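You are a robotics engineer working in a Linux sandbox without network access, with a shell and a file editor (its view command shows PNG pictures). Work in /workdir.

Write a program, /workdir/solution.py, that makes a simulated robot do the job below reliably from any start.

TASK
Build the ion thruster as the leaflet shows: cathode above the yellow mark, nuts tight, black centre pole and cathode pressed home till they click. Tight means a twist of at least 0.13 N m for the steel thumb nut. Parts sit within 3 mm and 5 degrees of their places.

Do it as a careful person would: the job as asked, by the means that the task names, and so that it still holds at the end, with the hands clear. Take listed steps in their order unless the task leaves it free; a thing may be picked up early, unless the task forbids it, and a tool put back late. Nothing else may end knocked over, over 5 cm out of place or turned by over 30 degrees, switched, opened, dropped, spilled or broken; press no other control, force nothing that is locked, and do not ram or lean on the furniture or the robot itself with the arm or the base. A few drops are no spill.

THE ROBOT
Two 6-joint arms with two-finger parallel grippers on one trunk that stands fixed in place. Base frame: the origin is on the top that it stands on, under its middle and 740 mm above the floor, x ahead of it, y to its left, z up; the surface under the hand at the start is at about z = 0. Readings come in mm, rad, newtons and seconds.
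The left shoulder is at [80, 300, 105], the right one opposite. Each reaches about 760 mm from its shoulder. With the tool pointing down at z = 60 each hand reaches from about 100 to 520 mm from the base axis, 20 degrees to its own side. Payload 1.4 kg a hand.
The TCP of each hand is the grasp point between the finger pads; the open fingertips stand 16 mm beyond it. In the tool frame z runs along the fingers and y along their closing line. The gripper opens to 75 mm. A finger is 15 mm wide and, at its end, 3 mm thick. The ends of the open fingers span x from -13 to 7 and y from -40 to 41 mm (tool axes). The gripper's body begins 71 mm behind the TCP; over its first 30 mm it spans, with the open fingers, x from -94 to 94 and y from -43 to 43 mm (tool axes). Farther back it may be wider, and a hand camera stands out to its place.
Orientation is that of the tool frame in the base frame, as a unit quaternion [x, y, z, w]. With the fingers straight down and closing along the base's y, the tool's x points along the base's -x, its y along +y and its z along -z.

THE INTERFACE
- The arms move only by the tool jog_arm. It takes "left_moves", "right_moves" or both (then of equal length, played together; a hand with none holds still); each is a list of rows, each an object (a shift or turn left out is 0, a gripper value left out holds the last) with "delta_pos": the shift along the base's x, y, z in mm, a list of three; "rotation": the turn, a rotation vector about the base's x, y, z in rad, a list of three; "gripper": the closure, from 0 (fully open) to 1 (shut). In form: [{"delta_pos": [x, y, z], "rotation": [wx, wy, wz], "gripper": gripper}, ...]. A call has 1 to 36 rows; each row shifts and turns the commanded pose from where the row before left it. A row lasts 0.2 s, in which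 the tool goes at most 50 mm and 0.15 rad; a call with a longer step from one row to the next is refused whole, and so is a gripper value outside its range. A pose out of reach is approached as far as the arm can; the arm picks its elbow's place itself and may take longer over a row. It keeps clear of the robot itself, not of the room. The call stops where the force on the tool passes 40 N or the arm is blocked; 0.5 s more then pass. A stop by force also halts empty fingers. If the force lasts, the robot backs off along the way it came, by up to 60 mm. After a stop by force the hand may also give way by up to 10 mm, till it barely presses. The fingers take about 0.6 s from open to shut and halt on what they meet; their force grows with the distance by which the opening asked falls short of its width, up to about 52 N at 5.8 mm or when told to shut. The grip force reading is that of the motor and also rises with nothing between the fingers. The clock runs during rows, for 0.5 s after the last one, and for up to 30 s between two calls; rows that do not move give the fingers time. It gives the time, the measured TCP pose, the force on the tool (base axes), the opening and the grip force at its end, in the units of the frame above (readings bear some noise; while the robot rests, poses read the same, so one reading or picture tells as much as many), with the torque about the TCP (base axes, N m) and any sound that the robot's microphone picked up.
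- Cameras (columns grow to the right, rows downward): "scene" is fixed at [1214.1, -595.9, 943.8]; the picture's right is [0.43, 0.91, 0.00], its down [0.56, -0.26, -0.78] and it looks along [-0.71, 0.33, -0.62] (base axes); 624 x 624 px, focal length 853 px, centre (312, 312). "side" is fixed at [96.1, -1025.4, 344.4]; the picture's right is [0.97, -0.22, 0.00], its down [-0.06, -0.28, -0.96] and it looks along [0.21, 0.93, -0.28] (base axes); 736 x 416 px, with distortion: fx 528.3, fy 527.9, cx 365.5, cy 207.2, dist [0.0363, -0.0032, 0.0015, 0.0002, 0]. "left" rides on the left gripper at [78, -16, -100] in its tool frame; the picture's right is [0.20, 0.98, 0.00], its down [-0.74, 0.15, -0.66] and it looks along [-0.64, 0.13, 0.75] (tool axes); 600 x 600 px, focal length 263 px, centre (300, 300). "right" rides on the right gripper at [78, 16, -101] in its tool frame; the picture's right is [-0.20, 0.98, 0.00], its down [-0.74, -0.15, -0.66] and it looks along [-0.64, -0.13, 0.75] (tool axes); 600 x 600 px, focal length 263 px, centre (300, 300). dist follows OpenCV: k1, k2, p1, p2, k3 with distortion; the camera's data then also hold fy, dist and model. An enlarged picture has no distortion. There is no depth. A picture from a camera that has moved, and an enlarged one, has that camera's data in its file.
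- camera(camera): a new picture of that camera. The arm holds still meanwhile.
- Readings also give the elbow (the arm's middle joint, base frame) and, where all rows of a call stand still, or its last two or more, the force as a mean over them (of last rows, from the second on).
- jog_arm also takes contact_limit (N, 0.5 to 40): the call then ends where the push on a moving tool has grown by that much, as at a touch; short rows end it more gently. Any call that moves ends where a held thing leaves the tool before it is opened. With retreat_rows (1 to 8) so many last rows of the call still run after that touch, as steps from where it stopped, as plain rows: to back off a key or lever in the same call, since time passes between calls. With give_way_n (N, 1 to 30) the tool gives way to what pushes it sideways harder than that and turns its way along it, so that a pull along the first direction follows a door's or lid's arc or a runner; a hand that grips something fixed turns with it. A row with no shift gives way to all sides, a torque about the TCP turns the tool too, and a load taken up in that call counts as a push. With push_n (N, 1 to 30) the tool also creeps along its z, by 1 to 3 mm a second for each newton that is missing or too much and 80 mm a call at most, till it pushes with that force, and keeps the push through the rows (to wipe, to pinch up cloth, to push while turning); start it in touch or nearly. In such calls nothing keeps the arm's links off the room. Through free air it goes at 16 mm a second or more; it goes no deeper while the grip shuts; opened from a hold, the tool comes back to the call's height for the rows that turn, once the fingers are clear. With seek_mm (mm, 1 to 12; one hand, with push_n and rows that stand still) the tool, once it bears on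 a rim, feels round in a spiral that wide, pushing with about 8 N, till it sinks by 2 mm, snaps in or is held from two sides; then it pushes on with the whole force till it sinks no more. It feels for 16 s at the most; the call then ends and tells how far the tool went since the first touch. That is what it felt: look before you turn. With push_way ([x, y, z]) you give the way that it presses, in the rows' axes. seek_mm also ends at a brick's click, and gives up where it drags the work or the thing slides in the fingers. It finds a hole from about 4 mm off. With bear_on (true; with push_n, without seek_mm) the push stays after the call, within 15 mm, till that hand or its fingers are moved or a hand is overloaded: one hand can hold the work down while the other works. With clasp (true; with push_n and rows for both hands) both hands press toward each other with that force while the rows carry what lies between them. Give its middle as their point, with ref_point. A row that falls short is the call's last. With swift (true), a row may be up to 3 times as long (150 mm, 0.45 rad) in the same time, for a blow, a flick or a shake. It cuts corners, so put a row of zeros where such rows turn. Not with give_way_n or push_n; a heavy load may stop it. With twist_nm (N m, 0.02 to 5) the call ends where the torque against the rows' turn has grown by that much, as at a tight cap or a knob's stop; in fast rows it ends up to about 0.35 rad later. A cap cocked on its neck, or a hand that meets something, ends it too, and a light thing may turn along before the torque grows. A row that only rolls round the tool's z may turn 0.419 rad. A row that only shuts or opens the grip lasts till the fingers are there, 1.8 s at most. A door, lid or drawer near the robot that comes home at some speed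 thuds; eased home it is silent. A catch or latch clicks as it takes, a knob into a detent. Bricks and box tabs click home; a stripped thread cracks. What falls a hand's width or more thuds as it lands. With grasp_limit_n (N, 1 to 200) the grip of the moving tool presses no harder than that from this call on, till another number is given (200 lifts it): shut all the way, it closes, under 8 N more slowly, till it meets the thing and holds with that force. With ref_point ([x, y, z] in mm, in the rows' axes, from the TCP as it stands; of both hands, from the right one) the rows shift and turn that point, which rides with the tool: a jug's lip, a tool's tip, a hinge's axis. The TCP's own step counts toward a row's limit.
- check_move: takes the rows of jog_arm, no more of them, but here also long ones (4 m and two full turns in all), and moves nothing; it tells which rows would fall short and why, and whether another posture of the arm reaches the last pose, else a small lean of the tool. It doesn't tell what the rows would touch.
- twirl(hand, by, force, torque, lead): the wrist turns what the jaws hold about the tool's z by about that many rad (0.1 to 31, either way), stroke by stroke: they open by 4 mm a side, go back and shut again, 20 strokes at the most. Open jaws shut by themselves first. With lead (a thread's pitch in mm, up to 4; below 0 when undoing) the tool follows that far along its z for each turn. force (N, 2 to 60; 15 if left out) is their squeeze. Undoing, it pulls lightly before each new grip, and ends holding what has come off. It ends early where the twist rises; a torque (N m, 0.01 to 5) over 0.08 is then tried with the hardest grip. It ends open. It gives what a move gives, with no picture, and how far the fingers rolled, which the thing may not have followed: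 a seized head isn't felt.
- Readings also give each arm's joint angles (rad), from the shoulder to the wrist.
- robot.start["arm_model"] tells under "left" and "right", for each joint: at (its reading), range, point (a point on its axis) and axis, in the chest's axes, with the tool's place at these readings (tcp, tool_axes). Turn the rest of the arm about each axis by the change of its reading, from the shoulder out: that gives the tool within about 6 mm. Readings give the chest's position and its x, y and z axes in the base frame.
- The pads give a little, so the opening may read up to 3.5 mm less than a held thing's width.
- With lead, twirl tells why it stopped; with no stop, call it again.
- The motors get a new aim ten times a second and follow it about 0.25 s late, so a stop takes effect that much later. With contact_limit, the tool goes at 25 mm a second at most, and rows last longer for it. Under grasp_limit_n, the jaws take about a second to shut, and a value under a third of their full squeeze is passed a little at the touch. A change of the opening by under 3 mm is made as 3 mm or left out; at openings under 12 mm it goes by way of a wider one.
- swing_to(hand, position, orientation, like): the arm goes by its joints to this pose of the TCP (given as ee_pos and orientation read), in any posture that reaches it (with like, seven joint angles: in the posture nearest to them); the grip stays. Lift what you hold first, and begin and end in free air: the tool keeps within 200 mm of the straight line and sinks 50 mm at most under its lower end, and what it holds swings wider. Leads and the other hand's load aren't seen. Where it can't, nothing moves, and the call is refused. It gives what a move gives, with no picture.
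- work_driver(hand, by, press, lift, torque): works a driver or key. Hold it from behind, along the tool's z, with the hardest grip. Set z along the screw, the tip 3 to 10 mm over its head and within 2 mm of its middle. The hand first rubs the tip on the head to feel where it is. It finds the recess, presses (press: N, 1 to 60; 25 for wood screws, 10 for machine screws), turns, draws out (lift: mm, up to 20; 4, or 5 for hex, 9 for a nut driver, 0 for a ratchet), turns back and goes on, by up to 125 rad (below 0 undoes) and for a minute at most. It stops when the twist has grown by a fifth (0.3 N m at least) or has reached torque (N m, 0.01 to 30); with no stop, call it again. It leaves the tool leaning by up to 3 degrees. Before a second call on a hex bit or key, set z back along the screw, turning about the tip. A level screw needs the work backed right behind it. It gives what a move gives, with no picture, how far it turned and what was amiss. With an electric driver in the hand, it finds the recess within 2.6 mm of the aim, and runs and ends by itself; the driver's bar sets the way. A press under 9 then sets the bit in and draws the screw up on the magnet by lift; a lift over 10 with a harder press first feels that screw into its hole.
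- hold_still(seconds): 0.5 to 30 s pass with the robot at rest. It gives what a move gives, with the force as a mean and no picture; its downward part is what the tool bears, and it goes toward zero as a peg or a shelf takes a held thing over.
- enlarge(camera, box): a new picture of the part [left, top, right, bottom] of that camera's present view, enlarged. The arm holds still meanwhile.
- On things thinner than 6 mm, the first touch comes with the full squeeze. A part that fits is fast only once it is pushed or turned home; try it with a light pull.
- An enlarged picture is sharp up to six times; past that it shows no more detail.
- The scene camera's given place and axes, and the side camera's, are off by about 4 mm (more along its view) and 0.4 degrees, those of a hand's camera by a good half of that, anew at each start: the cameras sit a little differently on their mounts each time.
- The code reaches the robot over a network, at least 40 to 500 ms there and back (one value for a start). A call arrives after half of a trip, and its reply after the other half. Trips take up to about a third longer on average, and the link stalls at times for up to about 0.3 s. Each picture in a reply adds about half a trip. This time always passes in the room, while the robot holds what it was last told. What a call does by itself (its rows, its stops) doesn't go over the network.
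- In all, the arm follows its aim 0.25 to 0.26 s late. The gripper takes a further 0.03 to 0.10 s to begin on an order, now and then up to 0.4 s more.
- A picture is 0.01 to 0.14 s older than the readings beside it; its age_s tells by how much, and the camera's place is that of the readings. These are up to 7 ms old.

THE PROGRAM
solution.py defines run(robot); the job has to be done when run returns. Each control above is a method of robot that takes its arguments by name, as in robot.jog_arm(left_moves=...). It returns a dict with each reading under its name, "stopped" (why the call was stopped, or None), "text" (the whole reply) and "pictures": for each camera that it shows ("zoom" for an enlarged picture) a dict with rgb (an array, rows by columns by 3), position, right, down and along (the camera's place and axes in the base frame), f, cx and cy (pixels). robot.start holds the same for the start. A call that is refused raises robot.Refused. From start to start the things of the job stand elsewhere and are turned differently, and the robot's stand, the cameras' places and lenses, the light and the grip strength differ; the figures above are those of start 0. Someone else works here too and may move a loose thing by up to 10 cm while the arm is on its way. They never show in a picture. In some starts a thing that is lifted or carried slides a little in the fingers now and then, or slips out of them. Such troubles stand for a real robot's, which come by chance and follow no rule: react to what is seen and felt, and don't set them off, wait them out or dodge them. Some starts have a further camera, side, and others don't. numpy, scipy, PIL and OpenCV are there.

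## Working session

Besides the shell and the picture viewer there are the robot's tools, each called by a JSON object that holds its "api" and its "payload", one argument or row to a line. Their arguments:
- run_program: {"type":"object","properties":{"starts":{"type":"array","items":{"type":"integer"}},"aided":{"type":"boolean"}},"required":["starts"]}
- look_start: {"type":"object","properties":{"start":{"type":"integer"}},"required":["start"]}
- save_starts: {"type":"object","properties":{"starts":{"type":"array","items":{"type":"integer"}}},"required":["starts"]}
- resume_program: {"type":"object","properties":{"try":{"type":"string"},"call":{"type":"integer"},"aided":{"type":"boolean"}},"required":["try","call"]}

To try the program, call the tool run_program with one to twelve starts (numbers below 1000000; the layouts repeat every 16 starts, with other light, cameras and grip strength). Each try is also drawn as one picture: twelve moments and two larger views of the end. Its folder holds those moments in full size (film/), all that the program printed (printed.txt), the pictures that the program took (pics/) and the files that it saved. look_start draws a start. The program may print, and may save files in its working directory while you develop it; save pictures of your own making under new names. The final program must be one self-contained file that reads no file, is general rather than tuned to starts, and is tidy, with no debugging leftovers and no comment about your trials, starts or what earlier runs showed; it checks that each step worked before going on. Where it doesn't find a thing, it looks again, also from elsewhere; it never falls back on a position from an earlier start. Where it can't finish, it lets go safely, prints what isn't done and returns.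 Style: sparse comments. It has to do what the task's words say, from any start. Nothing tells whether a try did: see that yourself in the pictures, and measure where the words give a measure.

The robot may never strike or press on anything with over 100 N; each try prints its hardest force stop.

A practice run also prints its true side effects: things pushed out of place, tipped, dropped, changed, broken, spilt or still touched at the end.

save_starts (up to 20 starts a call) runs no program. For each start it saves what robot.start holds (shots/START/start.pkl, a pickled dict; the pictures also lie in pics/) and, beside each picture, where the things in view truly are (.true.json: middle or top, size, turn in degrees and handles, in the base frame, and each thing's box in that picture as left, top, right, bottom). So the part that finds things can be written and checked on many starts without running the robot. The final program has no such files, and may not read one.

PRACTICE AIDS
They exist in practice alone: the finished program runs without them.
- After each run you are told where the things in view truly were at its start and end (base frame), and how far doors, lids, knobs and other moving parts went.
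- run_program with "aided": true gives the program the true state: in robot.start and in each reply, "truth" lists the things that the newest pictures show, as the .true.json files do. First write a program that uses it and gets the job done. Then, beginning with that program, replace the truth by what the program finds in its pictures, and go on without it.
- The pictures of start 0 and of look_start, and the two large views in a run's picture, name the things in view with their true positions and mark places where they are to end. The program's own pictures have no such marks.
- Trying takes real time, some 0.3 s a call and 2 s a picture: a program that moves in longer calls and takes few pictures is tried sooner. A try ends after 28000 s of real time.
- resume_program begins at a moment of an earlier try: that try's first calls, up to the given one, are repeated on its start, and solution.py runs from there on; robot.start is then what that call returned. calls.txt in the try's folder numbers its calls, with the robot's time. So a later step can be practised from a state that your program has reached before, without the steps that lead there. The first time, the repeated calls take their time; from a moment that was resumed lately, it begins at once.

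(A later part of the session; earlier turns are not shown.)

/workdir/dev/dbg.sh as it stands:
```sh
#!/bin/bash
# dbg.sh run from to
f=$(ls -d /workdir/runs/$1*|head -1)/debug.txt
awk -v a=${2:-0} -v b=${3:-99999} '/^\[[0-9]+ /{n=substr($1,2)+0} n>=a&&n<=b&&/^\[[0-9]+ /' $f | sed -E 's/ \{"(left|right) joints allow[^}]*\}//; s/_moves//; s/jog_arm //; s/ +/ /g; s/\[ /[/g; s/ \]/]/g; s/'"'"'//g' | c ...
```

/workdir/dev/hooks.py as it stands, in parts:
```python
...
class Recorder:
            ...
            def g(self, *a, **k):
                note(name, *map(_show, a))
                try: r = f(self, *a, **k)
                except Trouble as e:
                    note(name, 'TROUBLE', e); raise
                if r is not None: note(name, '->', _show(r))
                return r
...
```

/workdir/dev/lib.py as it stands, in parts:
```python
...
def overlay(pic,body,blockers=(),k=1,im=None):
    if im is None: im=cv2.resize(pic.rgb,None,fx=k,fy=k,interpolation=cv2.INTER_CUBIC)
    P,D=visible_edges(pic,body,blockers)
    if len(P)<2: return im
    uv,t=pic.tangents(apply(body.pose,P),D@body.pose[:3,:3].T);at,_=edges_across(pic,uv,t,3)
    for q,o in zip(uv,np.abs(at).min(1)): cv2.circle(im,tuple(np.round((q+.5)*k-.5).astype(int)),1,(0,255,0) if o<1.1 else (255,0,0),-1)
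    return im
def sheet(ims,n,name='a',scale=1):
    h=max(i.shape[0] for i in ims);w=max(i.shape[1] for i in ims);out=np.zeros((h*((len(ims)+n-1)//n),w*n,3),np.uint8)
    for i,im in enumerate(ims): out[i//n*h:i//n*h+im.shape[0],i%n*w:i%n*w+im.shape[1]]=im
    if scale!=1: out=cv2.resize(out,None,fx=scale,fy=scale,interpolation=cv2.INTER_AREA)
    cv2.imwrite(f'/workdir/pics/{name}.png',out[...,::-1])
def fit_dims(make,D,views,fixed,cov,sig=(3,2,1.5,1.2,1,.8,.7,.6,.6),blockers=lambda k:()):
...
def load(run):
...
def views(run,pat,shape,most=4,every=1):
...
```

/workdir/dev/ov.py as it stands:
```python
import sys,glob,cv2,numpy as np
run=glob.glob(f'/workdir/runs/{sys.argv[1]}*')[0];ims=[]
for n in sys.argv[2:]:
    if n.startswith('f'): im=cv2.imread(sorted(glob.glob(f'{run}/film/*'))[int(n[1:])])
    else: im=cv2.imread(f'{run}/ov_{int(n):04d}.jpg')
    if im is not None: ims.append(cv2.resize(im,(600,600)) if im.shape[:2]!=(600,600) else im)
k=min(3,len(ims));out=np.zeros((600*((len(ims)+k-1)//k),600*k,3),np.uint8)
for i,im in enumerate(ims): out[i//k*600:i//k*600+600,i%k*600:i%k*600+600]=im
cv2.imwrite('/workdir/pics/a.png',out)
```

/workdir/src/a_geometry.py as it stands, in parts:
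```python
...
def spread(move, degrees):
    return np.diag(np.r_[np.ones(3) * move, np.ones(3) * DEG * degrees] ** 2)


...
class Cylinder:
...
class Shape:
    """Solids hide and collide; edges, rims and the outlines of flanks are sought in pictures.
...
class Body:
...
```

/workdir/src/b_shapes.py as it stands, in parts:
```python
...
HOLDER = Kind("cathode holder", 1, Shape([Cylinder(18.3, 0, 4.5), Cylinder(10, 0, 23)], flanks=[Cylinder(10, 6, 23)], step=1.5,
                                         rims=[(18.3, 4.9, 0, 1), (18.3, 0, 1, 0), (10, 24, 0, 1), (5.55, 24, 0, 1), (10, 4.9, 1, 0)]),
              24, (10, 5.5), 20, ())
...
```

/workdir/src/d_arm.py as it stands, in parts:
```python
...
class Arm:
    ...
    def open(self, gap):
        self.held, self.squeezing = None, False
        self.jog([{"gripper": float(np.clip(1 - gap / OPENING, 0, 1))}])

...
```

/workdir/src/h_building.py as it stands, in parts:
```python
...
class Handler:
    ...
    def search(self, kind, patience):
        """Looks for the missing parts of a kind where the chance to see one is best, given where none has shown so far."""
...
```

```bash
cd /workdir; dev/dbg.sh 024_start6 845 880 170 | grep -vE "fit sight|inspect" | sed -E 's/ M \[[^]]*\]//; s/ at \[.*//' | head -64
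```

```text
[845 2821s] {left: 4, contact_limit: 8} [318.4 -177.2 159.5] F [-0.4 0.4 2.8] gap 12.8 53.8 
[846 2890s] {left: 2, push_n: 6, push_way: [0, 0, -1], seek_mm: 4} [322.2 -177.5 156.] F [-2.2 3.4 7.8] gap 12.8 54.1 {the left tool went since the fi
[847 2896s] {left: 3, contact_limit: 12} [322.1 -177.5 158.5] F [-0.2 0.6 4.9] gap 12.8 53.7 
[848 2900s] {left: 1, contact_limit: 12} [321.1 -176.9 159.5] F [2.3 -2.2 4.5] gap 12.8 53.9 
[849 2903s] {left: 1, contact_limit: 12} [318.5 -176.6 159.2] F [0.8 -0.8 3.3] gap 12.8 54.7 
[850 2906s] {left: 1, contact_limit: 12} [317.4 -176.9 159.4] F [0.9 1.1 3.8] gap 12.8 53.9 
[851 2908s] fit look check_hold cathode 0.76/104 [-5.7 0.08 0.96 0.1 7.51 0.05]
[851 2908s] MISS True [-8.22 3.43 17.05 -0.18 8.31 0.68]
[852 2916s] {left: 3, contact_limit: 12} [309.6 -175.9 157.1] F [-0.8 3.3 4.2] gap 12.8 53.3 
[853 2919s] {left: 1, contact_limit: 12} [310.1 -177.3 157.] F [-0.3 1. 3.3] gap 12.8 53.9 
[854 2923s] {left: 1, contact_limit: 12} [311.1 -177.3 157.5] F [-0.4 -0.9 2.8] gap 12.8 54.1 
[855 2926s] {left: 1, contact_limit: 12} [311.7 -177.6 157.7] F [-2.2 1.1 2.] gap 12.8 54.4 
[856 2928s] fit look check_hold cathode 0.00/0 [0. 0. 0. 0. 0. -0.]
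[856 2928s] MISS False [-0.03 -3.96 17.41 -0.05 0.29 -0.32]
[857 2933s] {left: 2, contact_limit: 12} [315.3 -178.1 157.6] F [-0.9 0.2 1.4] gap 12.8 53.7 
[858 2935s] fit look check_hold cathode 0.00/0 [-0. 0. 0. 0. -0. -0.]
[858 2935s] MISS False [0.49 -1.37 17.29 -0.79 0.56 0.23]
[859 2941s] {left: 2, contact_limit: 12} [316.6 -177.6 157.2] F [-2.2 2.7 2.5] gap 12.8 54.0 
[860 2943s] fit look check_hold cathode 0.00/0 [-0. 0. 0. 0. -0. -0.]
[860 2943s] MISS False [0.68 0.48 17.04 -0.31 -0.31 0.33]
[861 2948s] {left: 2, contact_limit: 12} [316.7 -176.8 157.6] F [0. -0.5 0.7] gap 12.8 54.2 
[862 2949s] fit look check_hold cathode 0.00/0 [-0. -0. 0. 0. 0. -0.]
[862 2949s] MISS False [-0.51 0.29 17.31 -0.55 0.38 0.36]
[863 2956s] {left: 4, contact_limit: 8} [316.5 -177.1 156.4] F [-0.5 1. 3.5] gap 12.8 53.5 
[864 2982s] {left: 2, push_n: 6, push_way: [0, 0, -1], seek_mm: 4} [313.1 -176.8 148.5] F [0.2 0.9 -0.5] gap 12.8 54.2 {stopped: row 2 (left hand): i
[865 2986s] {left: 2, contact_limit: 8} [315.2 -178. 145.] F [-0.2 -2. 1.] gap 12.8 53.7 
[866 2993s] {left: 3, contact_limit: 12} [316.3 -176.3 154.8] F [-0.3 0.7 0.6] gap 12.8 54.2 
[867 2996s] {left: 1, contact_limit: 12} [315. -177. 157.1] F [-0.5 1. 0.4] gap 12.8 53.3 
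[868 2999s] {left: 1, contact_limit: 12} [315.3 -176.7 158.9] F [-1.3 0.2 0.] gap 12.8 54.3 
[869 3001s] fit look check_hold cathode 0.00/0 [0. 0. 0. -0. 0. -0.]
[869 3001s] MISS False [-0.65 -0.45 17.95 -0.55 -0.04 -0.07]
[870 3005s] {left: 2, contact_limit: 12} [314.4 -177. 160.3] F [0.3 -0.8 1.1] gap 12.8 54.4 
[871 3006s] fit look check_hold cathode 0.00/0 [0. 0. 0. -0. -0. -0.]
[871 3006s] MISS False [-1.06 -0.04 19.37 -0.24 0.11 0.12]
[872 3009s] {left: 2, contact_limit: 12} [314.4 -178. 159.] F [-0.6 0.9 0.2] gap 12.8 54.3 
[873 3010s] fit look check_hold cathode 0.00/0 [-0. 0. 0. 0. 0. 0.]
[873 3010s] MISS False [-0.04 0.69 18.19 0.17 -0.29 0.13]
[874 3012s] {left: 2, contact_limit: 12} [314.6 -178.6 159.5] F [-0.4 0.5 0.6] gap 12.8 53.5 
[875 3014s] fit look check_hold cathode 0.00/0 [-0. 0. 0. 0. 0. 0.]
[875 3014s] MISS False [0.14 0.95 18.53 -0.02 0.01 0.12]
[876 3017s] {left: 2, contact_limit: 12} [313. -177.6 159.4] F [0.2 -0.3 0.4] gap 12.8 54.1 
[877 3018s] fit look check_hold cathode 0.00/0 [-0. 0. 0. -0. 0. 0.]
[877 3018s] MISS False [-0.8 -0.67 18.68 -0.06 0.05 0.07]
[878 3023s] {left: 5, contact_limit: 8} [313.8 -179.8 157.] F [0.4 0. 1.4] gap 12.8 53.3 
[879 3080s] {left: 2, push_n: 6, push_way: [0, 0, -1], seek_mm: 4} [309.4 -178.4 152.7] F [-0.2 3.6 8.9] gap 12.8 53.9 {the left tool went since the firs
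[879 3080s] insert TROUBLE the cathode does not go in
[879 3080s] mount TROUBLE the cathode does not go in
[879 3080s] recover
[880 3085s] {left: 4} [310. -177.8 150.] F [3.2 -4.9 -0.1] gap 12.8 54.2 
```

```bash
cd /workdir; dev/dbg.sh 024_start6 790 845 190 | grep -E "grasp |plan ->|check_hold|MISS|sight|bring ->" | sed -E 's/ M \[[^]]*\]//; s/ at \[.*//; s/fit sight_thruster measure//' | head -40; python dev/ov.py 024_start6 844 851 860
```

```text
[801 2523s]  thruster 0.64/548 [0.66 -0.47 0.12 -0.21 -0.12 -0.03]
[801 2656s] plan -> opt(cost=4.89 arm=right above=[-0.83 -0.3 2.41 1.28 0.03 1.04] part=cathode@[145. -378. 6.] goal=site[172. 6. 8.])
[804 2691s] grasp right cathode@[147. -377. 7.] [11.9 0. 29.7 0. -84. 0.] opt(cost=1.52 above=[-0.81 -0.3 2.41 1.28 0.03 1.06] gap=21.00)
[817 2736s] fit bring check_hold cathode 0.86/135 [-0.41 0.3 0.44 0.94 0.14 -0.05]
[817 2736s] bring -> opt(cost=0.82 above=[1.18 0.4 1.66 1.24 0.02 -0.42] gap=28.00)
[822 2753s] plan -> opt(cost=1.80 arm=left above=[-1.3 0.6 1.34 1.29 0.02 0.26] part=cathode@[172. -20. 8.] goal=site[323. -194. 92.])
[826 2767s] grasp left cathode@[171. -21. 6.] [-11.9 0. 40.3 0. 96. 0.] opt(cost=0.56 above=[-1.3 0.59 1.37 1.26 0.02 0.26] gap=28.00)
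[837 2794s] fit bring check_hold cathode 0.87/174 [0.5 -0.1 -0.1 -0.25 0.15 0.01]
[837 2794s] bring -> opt(cost=1.39 above=[-0.87 0.38 1.94 -0.67 0.78 0.06] gap=22.00)
[840 2802s]  thruster 0.75/133 [-1.3 1.88 -0.85 -0.01 0.13 2.11]
[840 2802s] fit look check_hold cathode 0.79/124 [0.09 0.03 0.39 -0.09 0.59 -0.02]
[840 2802s] MISS True [2.04 -2.26 20.31 -0.14 0.47 -1.45]
[842 2808s]  thruster 0.83/71 [-1.21 1.65 -1.15 -0.25 0.49 0.64]
[842 2808s] fit look check_hold cathode 0.81/103 [0.3 0.05 0.13 0.02 -0.16 0.]
[842 2808s] MISS True [2.2 -0.76 20.32 -0.06 -0.34 -0.1]
[844 2814s]  thruster 0.87/75 [-0.16 0.58 -0.42 -0.35 0.02 1.04]
[844 2815s] fit look check_hold cathode 0.82/96 [-0.21 0.02 -0.1 0.07 0.08 0.02]
[844 2815s] MISS True [-0.04 -0.18 17.97 0.44 -0.21 -0.2]
```

View /workdir/pics/a.png

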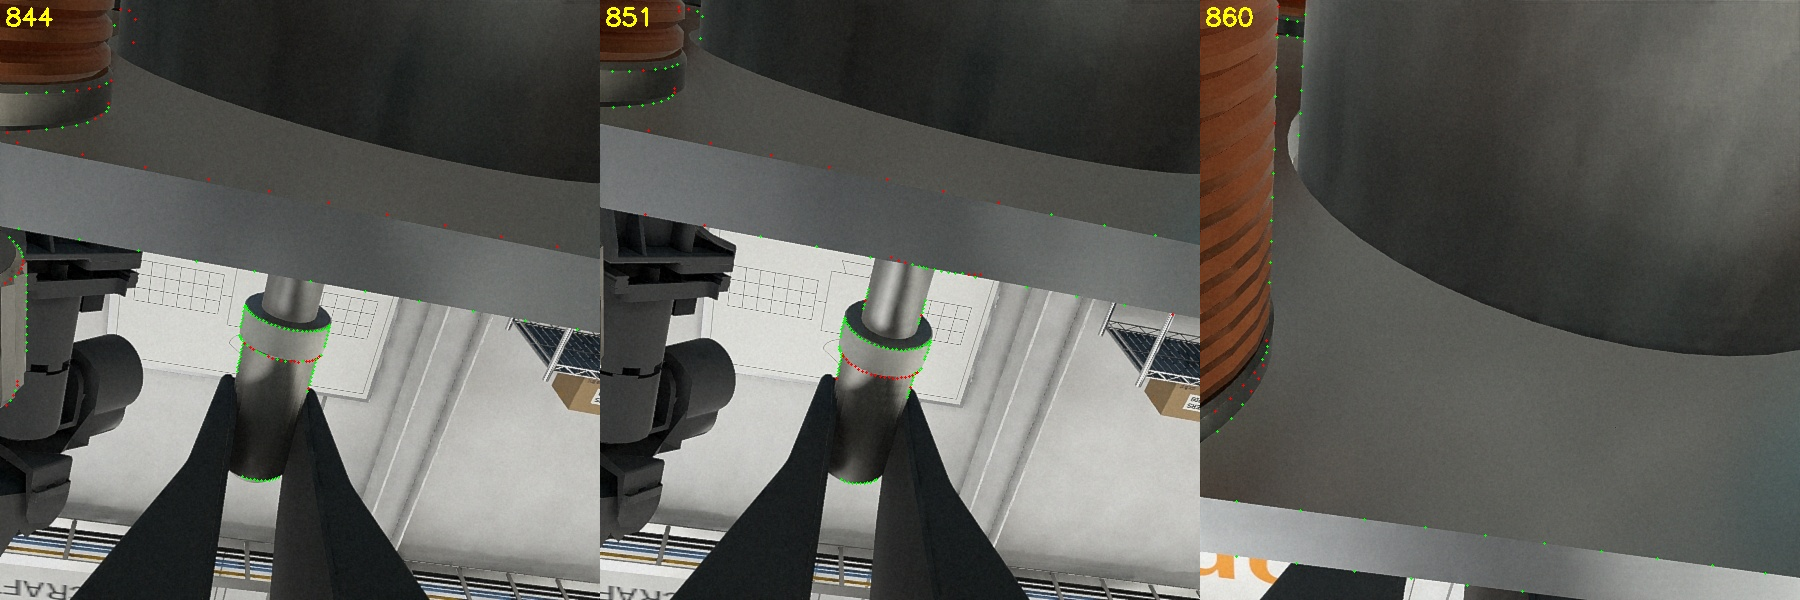

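```bash
cd /workdir; cat > dev/cat.py <<'EOF'
import glob,re,sys
for d in sorted(glob.glob(f'/workdir/runs/{sys.argv[1]}*/debug.txt')):
    L=open(d).read().split('\n');I=[i for i,l in enumerate(L) if re.search(r'\] grasp \w+ cathode',l)]
    if not I: continue
    R=L[I[-1]:];g=re.findall(r'\] \[(.*?)\] opt',L[I[-1]])[0].split()
    print(d.split('/')[-2],len(I),'pitch',g[4],'z',g[2],'looks',sum('MISS' in l for l in R),'seek',sum('seek_mm' in l for l in R),[re.search(r'thruster (\S+)',l)[1] for l in R if 'sight_thruster' in l][:4])
EOF
python dev/cat.py '02[34]'; dev/dbg.sh 024_start3 355 361 170 | grep -E "fit|grasp "; dev/dbg.sh 024_start6 426 434 170 | grep -E "fit|grasp |scan"; dev/dbg.sh 024_start7 190 204 170 | grep -E "check_hold|grasp |plan ->"
```

```text
023_start11 1 pitch 102. z 33.5 looks 3 seek 1 ['measure', 'measure', 'measure', 'measure']
023_start2 2 pitch 102. z 47.5 looks 2 seek 0 ['measure', 'measure', 'measure', 'measure']
023_start4 1 pitch 114. z 35.9 looks 3 seek 0 ['measure', 'measure', 'measure', 'measure']
023_start6 6 pitch -90. z 31. looks 0 seek 0 []
023_start9 1 pitch 132. z 53. looks 2 seek 0 ['measure', 'measure', 'measure', 'measure']
024_start0 1 pitch 102. z 41.5 looks 1 seek 0 ['measure', 'measure', 'measure', 'measure']
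024_start10 1 pitch -96. z 40.3 looks 5 seek 1 ['measure', 'measure', 'measure', 'measure']
024_start12 1 pitch -102. z 41.5 looks 4 seek 1 ['measure', 'measure', 'measure', 'measure']
024_start13 1 pitch 96. z 40.3 looks 2 seek 0 ['measure', 'measure', 'measure', 'measure']
024_start14 1 pitch 96. z 40.3 looks 6 seek 1 ['measure', 'measure', 'measure', 'measure']
024_start15 2 pitch 90. z 39. looks 4 seek 1 ['measure', 'measure', 'measure', 'measure']
024_start3 1 pitch 96. z 40.3 looks 1 seek 0 ['measure', 'measure', 'measure', 'measure']
024_start5 2 pitch 102. z 41.5 looks 2 seek 0 ['measure', 'measure', 'measure', 'measure']
024_start6 3 pitch 90. z 39. looks 1 seek 1 ['measure', 'measure', 'measure', 'measure']
024_start7 1 pitch 108. z 42.7 looks 3 seek 1 ['measure', 'measure', 'measure', 'measure']
024_start8 1 pitch 90. z 39. looks 2 seek 1 ['measure', 'measure', 'measure', 'measure']
[355 1126s] fit inspect match thumb nut 0.88/205 [-1.64 0.83 0.75 0.6 -0.24 0.] at [325.5 166.1 6.2] f=1579
[355 1126s] fit recheck match thumb nut 0.68/202 [-2.68 0.2 0.21 0.62 -0.7 0.] at [323.9 114.1 3.4] f=263
[356 1128s] fit inspect match thumb nut 0.84/202 [-3.79 -0.61 1.81 0.26 0.09 -0.] at [322.7 113.4 5.] f=1579
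[356 1128s] grasp right thumb nut@[323. 113. 13.] [-3.7 0. 22.4 0. 162. 0.] opt(cost=0.08 above=[0.97 0.79 0.98 1.12 0.01 0.13] gap=32.00)
[359 1132s] fit inspect match thumb nut 0.86/204 [0.8 1.1 0.33 -0.03 -0.31 0.01] at [322.4 114.6 4.3] f=1579
[361 1135s] fit inspect match thumb nut 0.01/207 [-0.32 -0.32 -0.26 0.01 0.01 -0.] at [322.3 114. 3.9] f=1579
[361 1136s] fit inspect match thumb nut 0.00/207 [-0.41 -0.2 -0.31 -0.28 0.58 -0.01] at [322.2 114. 3.8] f=1579
[361 1136s] grasp TROUBLE the thumb nut is not between the fingers
[426 1356s] fit inspect match thumb nut 0.85/208 [-1.44 2.62 -0.02 0.15 -0.16 0.01] at [292.4 144.6 6.] f=1579
[426 1356s] fit recheck match thumb nut 0.67/190 [-3.33 0.99 2.35 0.16 -0.06 0.] at [278.9 41.1 7.1] f=263
[427 1359s] fit inspect match thumb nut 0.82/190 [-2.6 1.05 0.94 0. 0.47 0.] at [279.7 41.1 5.7] f=1579
[427 1359s] fit recheck match thumb nut 0.58/201 [-2.85 0.21 1.68 0.02 -0.29 0.] at [285.4 91.8 5.8] f=263
[428 1361s] fit inspect match thumb nut 0.82/201 [-2.22 0.6 0.41 -0.17 -0.05 0.] at [286. 92.1 4.5] f=1579
[428 1361s] fit recheck match cathode 0.66/116 [0.19 4.05 -0.5 0.08 -0.01 0.] at [269.1 -10.7 17.2] f=263
[429 1363s] fit inspect match cathode 0.18/192 [-0.97 1.55 4.08 -1.29 -1.13 -0.] at [265.1 -6.6 21.3] f=1579
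[429 1363s] fit inspect match cathode 0.68/111 [-0.97 -0.36 -0.82 -6.03 1.17 -0.01] at [273.3 -9. 17.8] f=1579
[429 1364s] scan 9.2s + [] - []
[429 1364s] grasp right thumb nut@[275. -10. 13.] [-1.3 0. 22.9 0. 174. 0.] opt(cost=0.14 above=[0.83 0.48 1.48 1.2 0.08 0.79] gap=32.00)
[433 1373s] fit inspect match thumb nut 0.71/77 [-1.76 0.56 1.44 0.19 -0.54 0.] at [273.5 -9.8 5.4] f=1579
[433 1373s] fit inspect match thumb nut 0.82/22 [4.69 -1.63 0.39 -6.38 0.96 -0.04] at [280. -12. 4.4] f=1579
[434 1376s] fit inspect match thumb nut 0.65/77 [-1.96 0.51 1.88 -0.27 -0.84 0.01] at [273.3 -9.9 5.9] f=1233
[434 1376s] fit inspect match thumb nut 0.75/24 [10.53 -3.55 -8.74 -8.92 1.31 -0.03] at [285.8 -13.9 -4.7] f=1233
[434 1376s] grasp TROUBLE the thumb nut is not where it was
[190 626s] grasp right ceramic channel@[425. -271. 29.] [-2.5 0. 51.7 0. 168. 0.] opt(cost=0.03 above=[0.06 0.26 1.66 0.94 -0.02 0.1] gap=70.00)
[204 658s] fit bring check_hold ceramic channel 0.87/248 [2.72 -0.07 -0.38 -0.12 -4.32 0.04] at [391.8 -52.6 120.8] f=887
```

```bash
cd /workdir; for s in 8 10 12 14 15 7; do echo == $s; grep -B4 -A3 seek_mm runs/024_start$s/debug.txt | grep -E "MISS|jog_arm" | tail -6 | sed -E "s/ +/ /g; s/\[ /[/g; s/ M \[[^]]*\]//; s/jog_arm//; s/'//g; s/_moves//; s/ [0-9]+s\]/]/; s/push_n.*seek_mm: 4/SEEK/; s/the (left|right) tool went since the first touch//; s/gap [0-9. ]*//" | cut -c1-210; done; grep -c seek_mm runs/024*/debug.txt | tr '\n' ' '
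```

```text
== 8
[725] MISS True [0.4 0.49 18.54 0.19 -0.23 0.4 ]
[726]  {right: 5, contact_limit: 8} [331.5 -87.8 154.4] F [1.1 0.2 2.2] 
[727]  {right: 2, SEEK} [331.2 -89.5 137. ] F [5.8 1.1 6.7] {: [0.8, -1.0, -1.8]}
[728]  {right: 1, contact_limit: 8} [331.7 -87.6 137.9] F [4.3 0.9 4.6] 
[729]  {right: 1} [329.2 -90.7 123.6] F [-0.1 0.5 0.4] 
[730]  {right: 3} [328.1 -93.4 148.4] F [0.6 -0.3 -2.1] 
== 10
[716] MISS True [-0.37 0.13 20.03 -0.03 -0.08 -0.29]
[717]  {right: 5, contact_limit: 8} [348. -183.1 137.3] F [-0.4 2.1 1. ] 
[718]  {right: 2, SEEK} [345. -178.5 124.7] F [-0.8 -6.5 6.7] {: [0.1, 1.9, -1.4]}
[719]  {right: 1, contact_limit: 8} [347.2 -179.7 126.5] F [0.2 0.7 0.3] {stopped: row 1 (right hand): the force on the tool changed by as much as was asked; the commanded p, stopped in row 1 (right hand): "the
[720]  {right: 1} [346.6 -179.2 126.2] F [-0.7 1. -0.1] 
[721]  {right: 3} [345.5 -179.3 154.1] F [0.2 0.2 -1. ] 
== 12
[632] MISS True [-0.92 0.36 18.2 -0. -0.04 -0.12]
[633]  {right: 5, contact_limit: 8} [375.2 -314.8 149.9] F [-0.5 0.2 1. ] 
[634]  {right: 2, SEEK} [377.4 -316.3 132.4] F [-0.8 8. 8.7] {: [1.3, 0.5, -1.5]}
[635]  {right: 2, contact_limit: 8} [375.2 -314.2 134.4] F [4.2 3.4 3.2] 
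[636]  {right: 1} [372.5 -313.5 124.9] F [0.1 -0.6 0.8] 
[637]  {right: 3} [372.8 -313.4 153.4] F [-0.6 -0.2 0.3] 
== 14
[694] MISS True [-0.18 0.73 18.67 0.07 -0.4 0.19]
[695]  {right: 5, contact_limit: 8} [352.5 -39.1 126.6] F [-3. -3.8 2.3] 
[696]  {right: 2, SEEK} [353.9 -38.5 112.3] F [-1.3 0.1 0. ] {stopped: row 2 (right hand): it sank and bears again, or is held from two sides, : [-0.5, -0.7, -14.3], stopped in row 2 (right hand): it sank and b
[697]  {right: 1, contact_limit: 8} [352.1 -40.2 114. ] F [2.4 2.5 -1.7] 
[698]  {right: 1} [351.5 -41.6 112.7] F [-0.7 0.2 -0.2] 
[699]  {right: 3} [351. -42.7 141.7] F [0.1 0.2 -1.7] 
== 15
[694] MISS True [-0.01 0.55 19.3 0.11 0.02 0.04]
[695]  {left: 5, contact_limit: 8} [358.1 -178.4 148. ] F [-0.4 1.6 0.4] 
[696]  {left: 2, SEEK} [362.6 -176.1 129.4] F [-4.3 2.3 7.1] {: [1.1, 0.2, -1.9]}
[697]  {left: 2, contact_limit: 8} [361.7 -178. 131.1] F [-3.1 2.5 6.5] 
[698]  {left: 1} [361.1 -175.3 117.4] F [1.7 -1. 2.5] 
[699]  {left: 3} [359. -171.7 131.2] F [0.1 0.5 -1.2] 
== 7
[870] MISS True [0.12 -0.56 19.09 -0.47 0.14 -0.1 ]
[871]  {left: 5, contact_limit: 8} [395.1 -81. 136.2] F [-0.1 -0.4 0.8] 
[872]  {left: 2, SEEK} [390.5 -82.2 118.4] F [15. -12.2 3.6] {: [-3.4, 2.8, -2.5]}
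[873]  {left: 2, contact_limit: 8} [393.5 -82.5 122.7] F [-0.8 1. 0.6] {stopped: row 2 (left hand): the force on the tool changed by as much as was asked; the commanded po, stopped in row 2 (left hand): "the fo
[874]  {left: 1} [392.7 -83.5 121.7] F [0.1 -0.1 -0.1] 
[875]  {left: 3} [393.2 -83.3 149.4] F [0.1 -0.1 -1.1] 
runs/024_start0/debug.txt:1 runs/024_start1/debug.txt:0 runs/024_start10/debug.txt:2 runs/024_start12/debug.txt:1 runs/024_start13/debug.txt:0 runs/024_start14/debug.txt:2 runs/024_start15/debug.txt:1 runs/024_start3/debug.txt:0 runs/024_start5/debug.txt:0 runs/024_start6/debug.txt:4 runs/024_start7/debug.txt:2 runs/024_start8/debug.txt:3 
```

```bash
cd /workdir; grep -E "(tile .*\['|scan .*\+ \['|\] search|scan .*- \[')" runs/024_start6/debug.txt | sed -E "s/ +/ /g; s/\[ /[/g; s/'//g; s/ [0-9]+s\]/]/" | cut -c1-260 | awk '!/search/ || ($1!=last){print} {last=$1}' | head -22;  grep -hE "(scan .* \+ \['|tile .*\[')" runs/024*/debug.txt | grep -oE "'[a-z ]+@\[[^]]*\] [01]\.[0-9]+( tilt [0-9]+)?" | sed -E "s/ +/ /g" | grep -E "\] 0.(6|7[0-3])"; grep -h "SAVED.*survey" runs/024*/debug.txt | tr '\n' ' '
```

```text
[33] scan 23.4s + [large coil@[354. -15. 26.] 0.88, large coil@[442. 91. 26.] 0.85, large coil@[371. 134. 26.] 0.82, thumb nut@[293. 146. 14.] 0.87, thumb nut@[276. -8. 14.] 0.84, thumb nut@[282. 43. 14.] 0.81, thumb nut@[287. 95. 15.] 0.85] - []
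[55] scan 11.0s + [small coil@[362. 57. 23.] 0.76] - []
[60] scan 9.8s + [anode ring@[401. -348. 12.] 0.94] - []
[65] scan 8.6s + [pole plate@[405. -472. 15.] 0.95, ceramic channel@[268. -376. 27.] 0.91] - []
[69] scan 10.4s + [centre pole@[278. -460. 10.] 0.84] - []
[73] scan 10.3s + [cathode holder@[292. -531. 8.] 0.79] - []
[76] search pole plate 5
[99] scan 9.8s + [large coil@[433. 9. 25.] 0.86] - []
[161] tile 159 cathode [cathode@[266. -5. 43.] 0.68 tilt 16]
[180] tile 179 cathode [cathode@[145. -378. 6.] 0.85 tilt 93]
[211] search ceramic channel 3
[239] search anode ring 3
[268] search centre pole 3
[299] search large coil 3
[323] search large coil 3
[346] search large coil 3
[374] search large coil 3
[401] search pole plate 3
[423] search thumb nut 3
[435] search thumb nut 3
[468] scan 6.6s + [thumb nut@[274. -10. 13.] 0.84] - [cathode@[259. -1. 61.]]
[551] search thumb nut 3
'cathode holder@[ 151. -563. 10.] 0.70
'centre pole@[217. 735. 21.] 0.69
'cathode holder@[ 296. -461. 10.] 0.66
'cathode holder@[ 405. -434. 21.] 0.69 tilt 83
'cathode holder@[ 319. -259. 40.] 0.65 tilt 80
'cathode holder@[ 303. -115. 33.] 0.67 tilt 106
'cathode holder@[ 399. -262. 21.] 0.65 tilt 80
'cathode@[ 287. -445. 57.] 0.66 tilt 24
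'cathode holder@[ 183. -421. 11.] 0.73
'centre pole@[268. 762. 5.] 0.68
'cathode@[266. -5. 43.] 0.68 tilt 16
'small coil@[429. 210. 25.] 0.73
'cathode holder@[ 397. -409. 8.] 0.66
'cathode holder@[ 349. -215. 26.] 0.68 tilt 84
'cathode holder@[513. 78. 31.] 0.65 tilt 128
'cathode holder@[448. 46. 21.] 0.71 tilt 138
'cathode holder@[ 324. -428. 9.] 0.71
[78 301s] SAVED 78 survey [91 430s] SAVED 91 survey [102 407s] SAVED 102 survey [79 331s] SAVED 79 survey [154 592s] SAVED 154 survey [80 330s] SAVED 80 survey [72 316s] SAVED 72 survey [92 388s] SAVED 92 survey [99 397s] SAVED 99 survey [180 680s] SAVED 180 survey [139 503s] SAVED 139 survey [113 518s] SAVED 113 survey 
```

```bash
cd /workdir/dev; python - <<'EOF'
import json,glob
for f in sorted(glob.glob('/workdir/shots/0/pics/*scene*.true.json'))[:1]:
    t=json.load(open(f));s=json.dumps(t);i=s.find('cathode holder');print(s[i-20:i+200])
EOF
cat > t.py <<'EOF'
from lib import *
V=[]
for r in sorted(glob.glob('/workdir/runs/024*')):
    V+=views(r.split('/')[-1],r'inspect match cathode holder 0.[789]',HOLDER.shape,2,2)
print(len(V))
def make(R,Rb,h,r,rt,H,b,hf):
    return Shape([Cylinder(R,0,h-.4),Cylinder(r,0,23)],flanks=[Cylinder(r,6,23)],step=1.5,rims=[(R,h,0,1),(Rb,0,1,0),(rt,H,0,1),(b,H,0,1),(r,hf,1,0)])
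D=dict(R=18,Rb=18,h=4.8,r=9.85,rt=9.85,H=24,b=5.5,hf=4.8)
sh,P=fit_dims(make,D,V,['R'],spread(5,3))
sheet([overlay(p,Body(sh,T))[100:500,100:500] for (p,_),T in list(zip(V,P))[::4][:4]],4,scale=.8)
EOF
python t.py
```

```text
7
{'R': 18.0, 'Rb': 17.99, 'h': 4.39, 'r': 9.99, 'rt': 10.01, 'H': 22.36, 'b': 5.5, 'hf': 4.84} [0.91 0.92 0.92 0.86 0.95 0.93 0.93]
```

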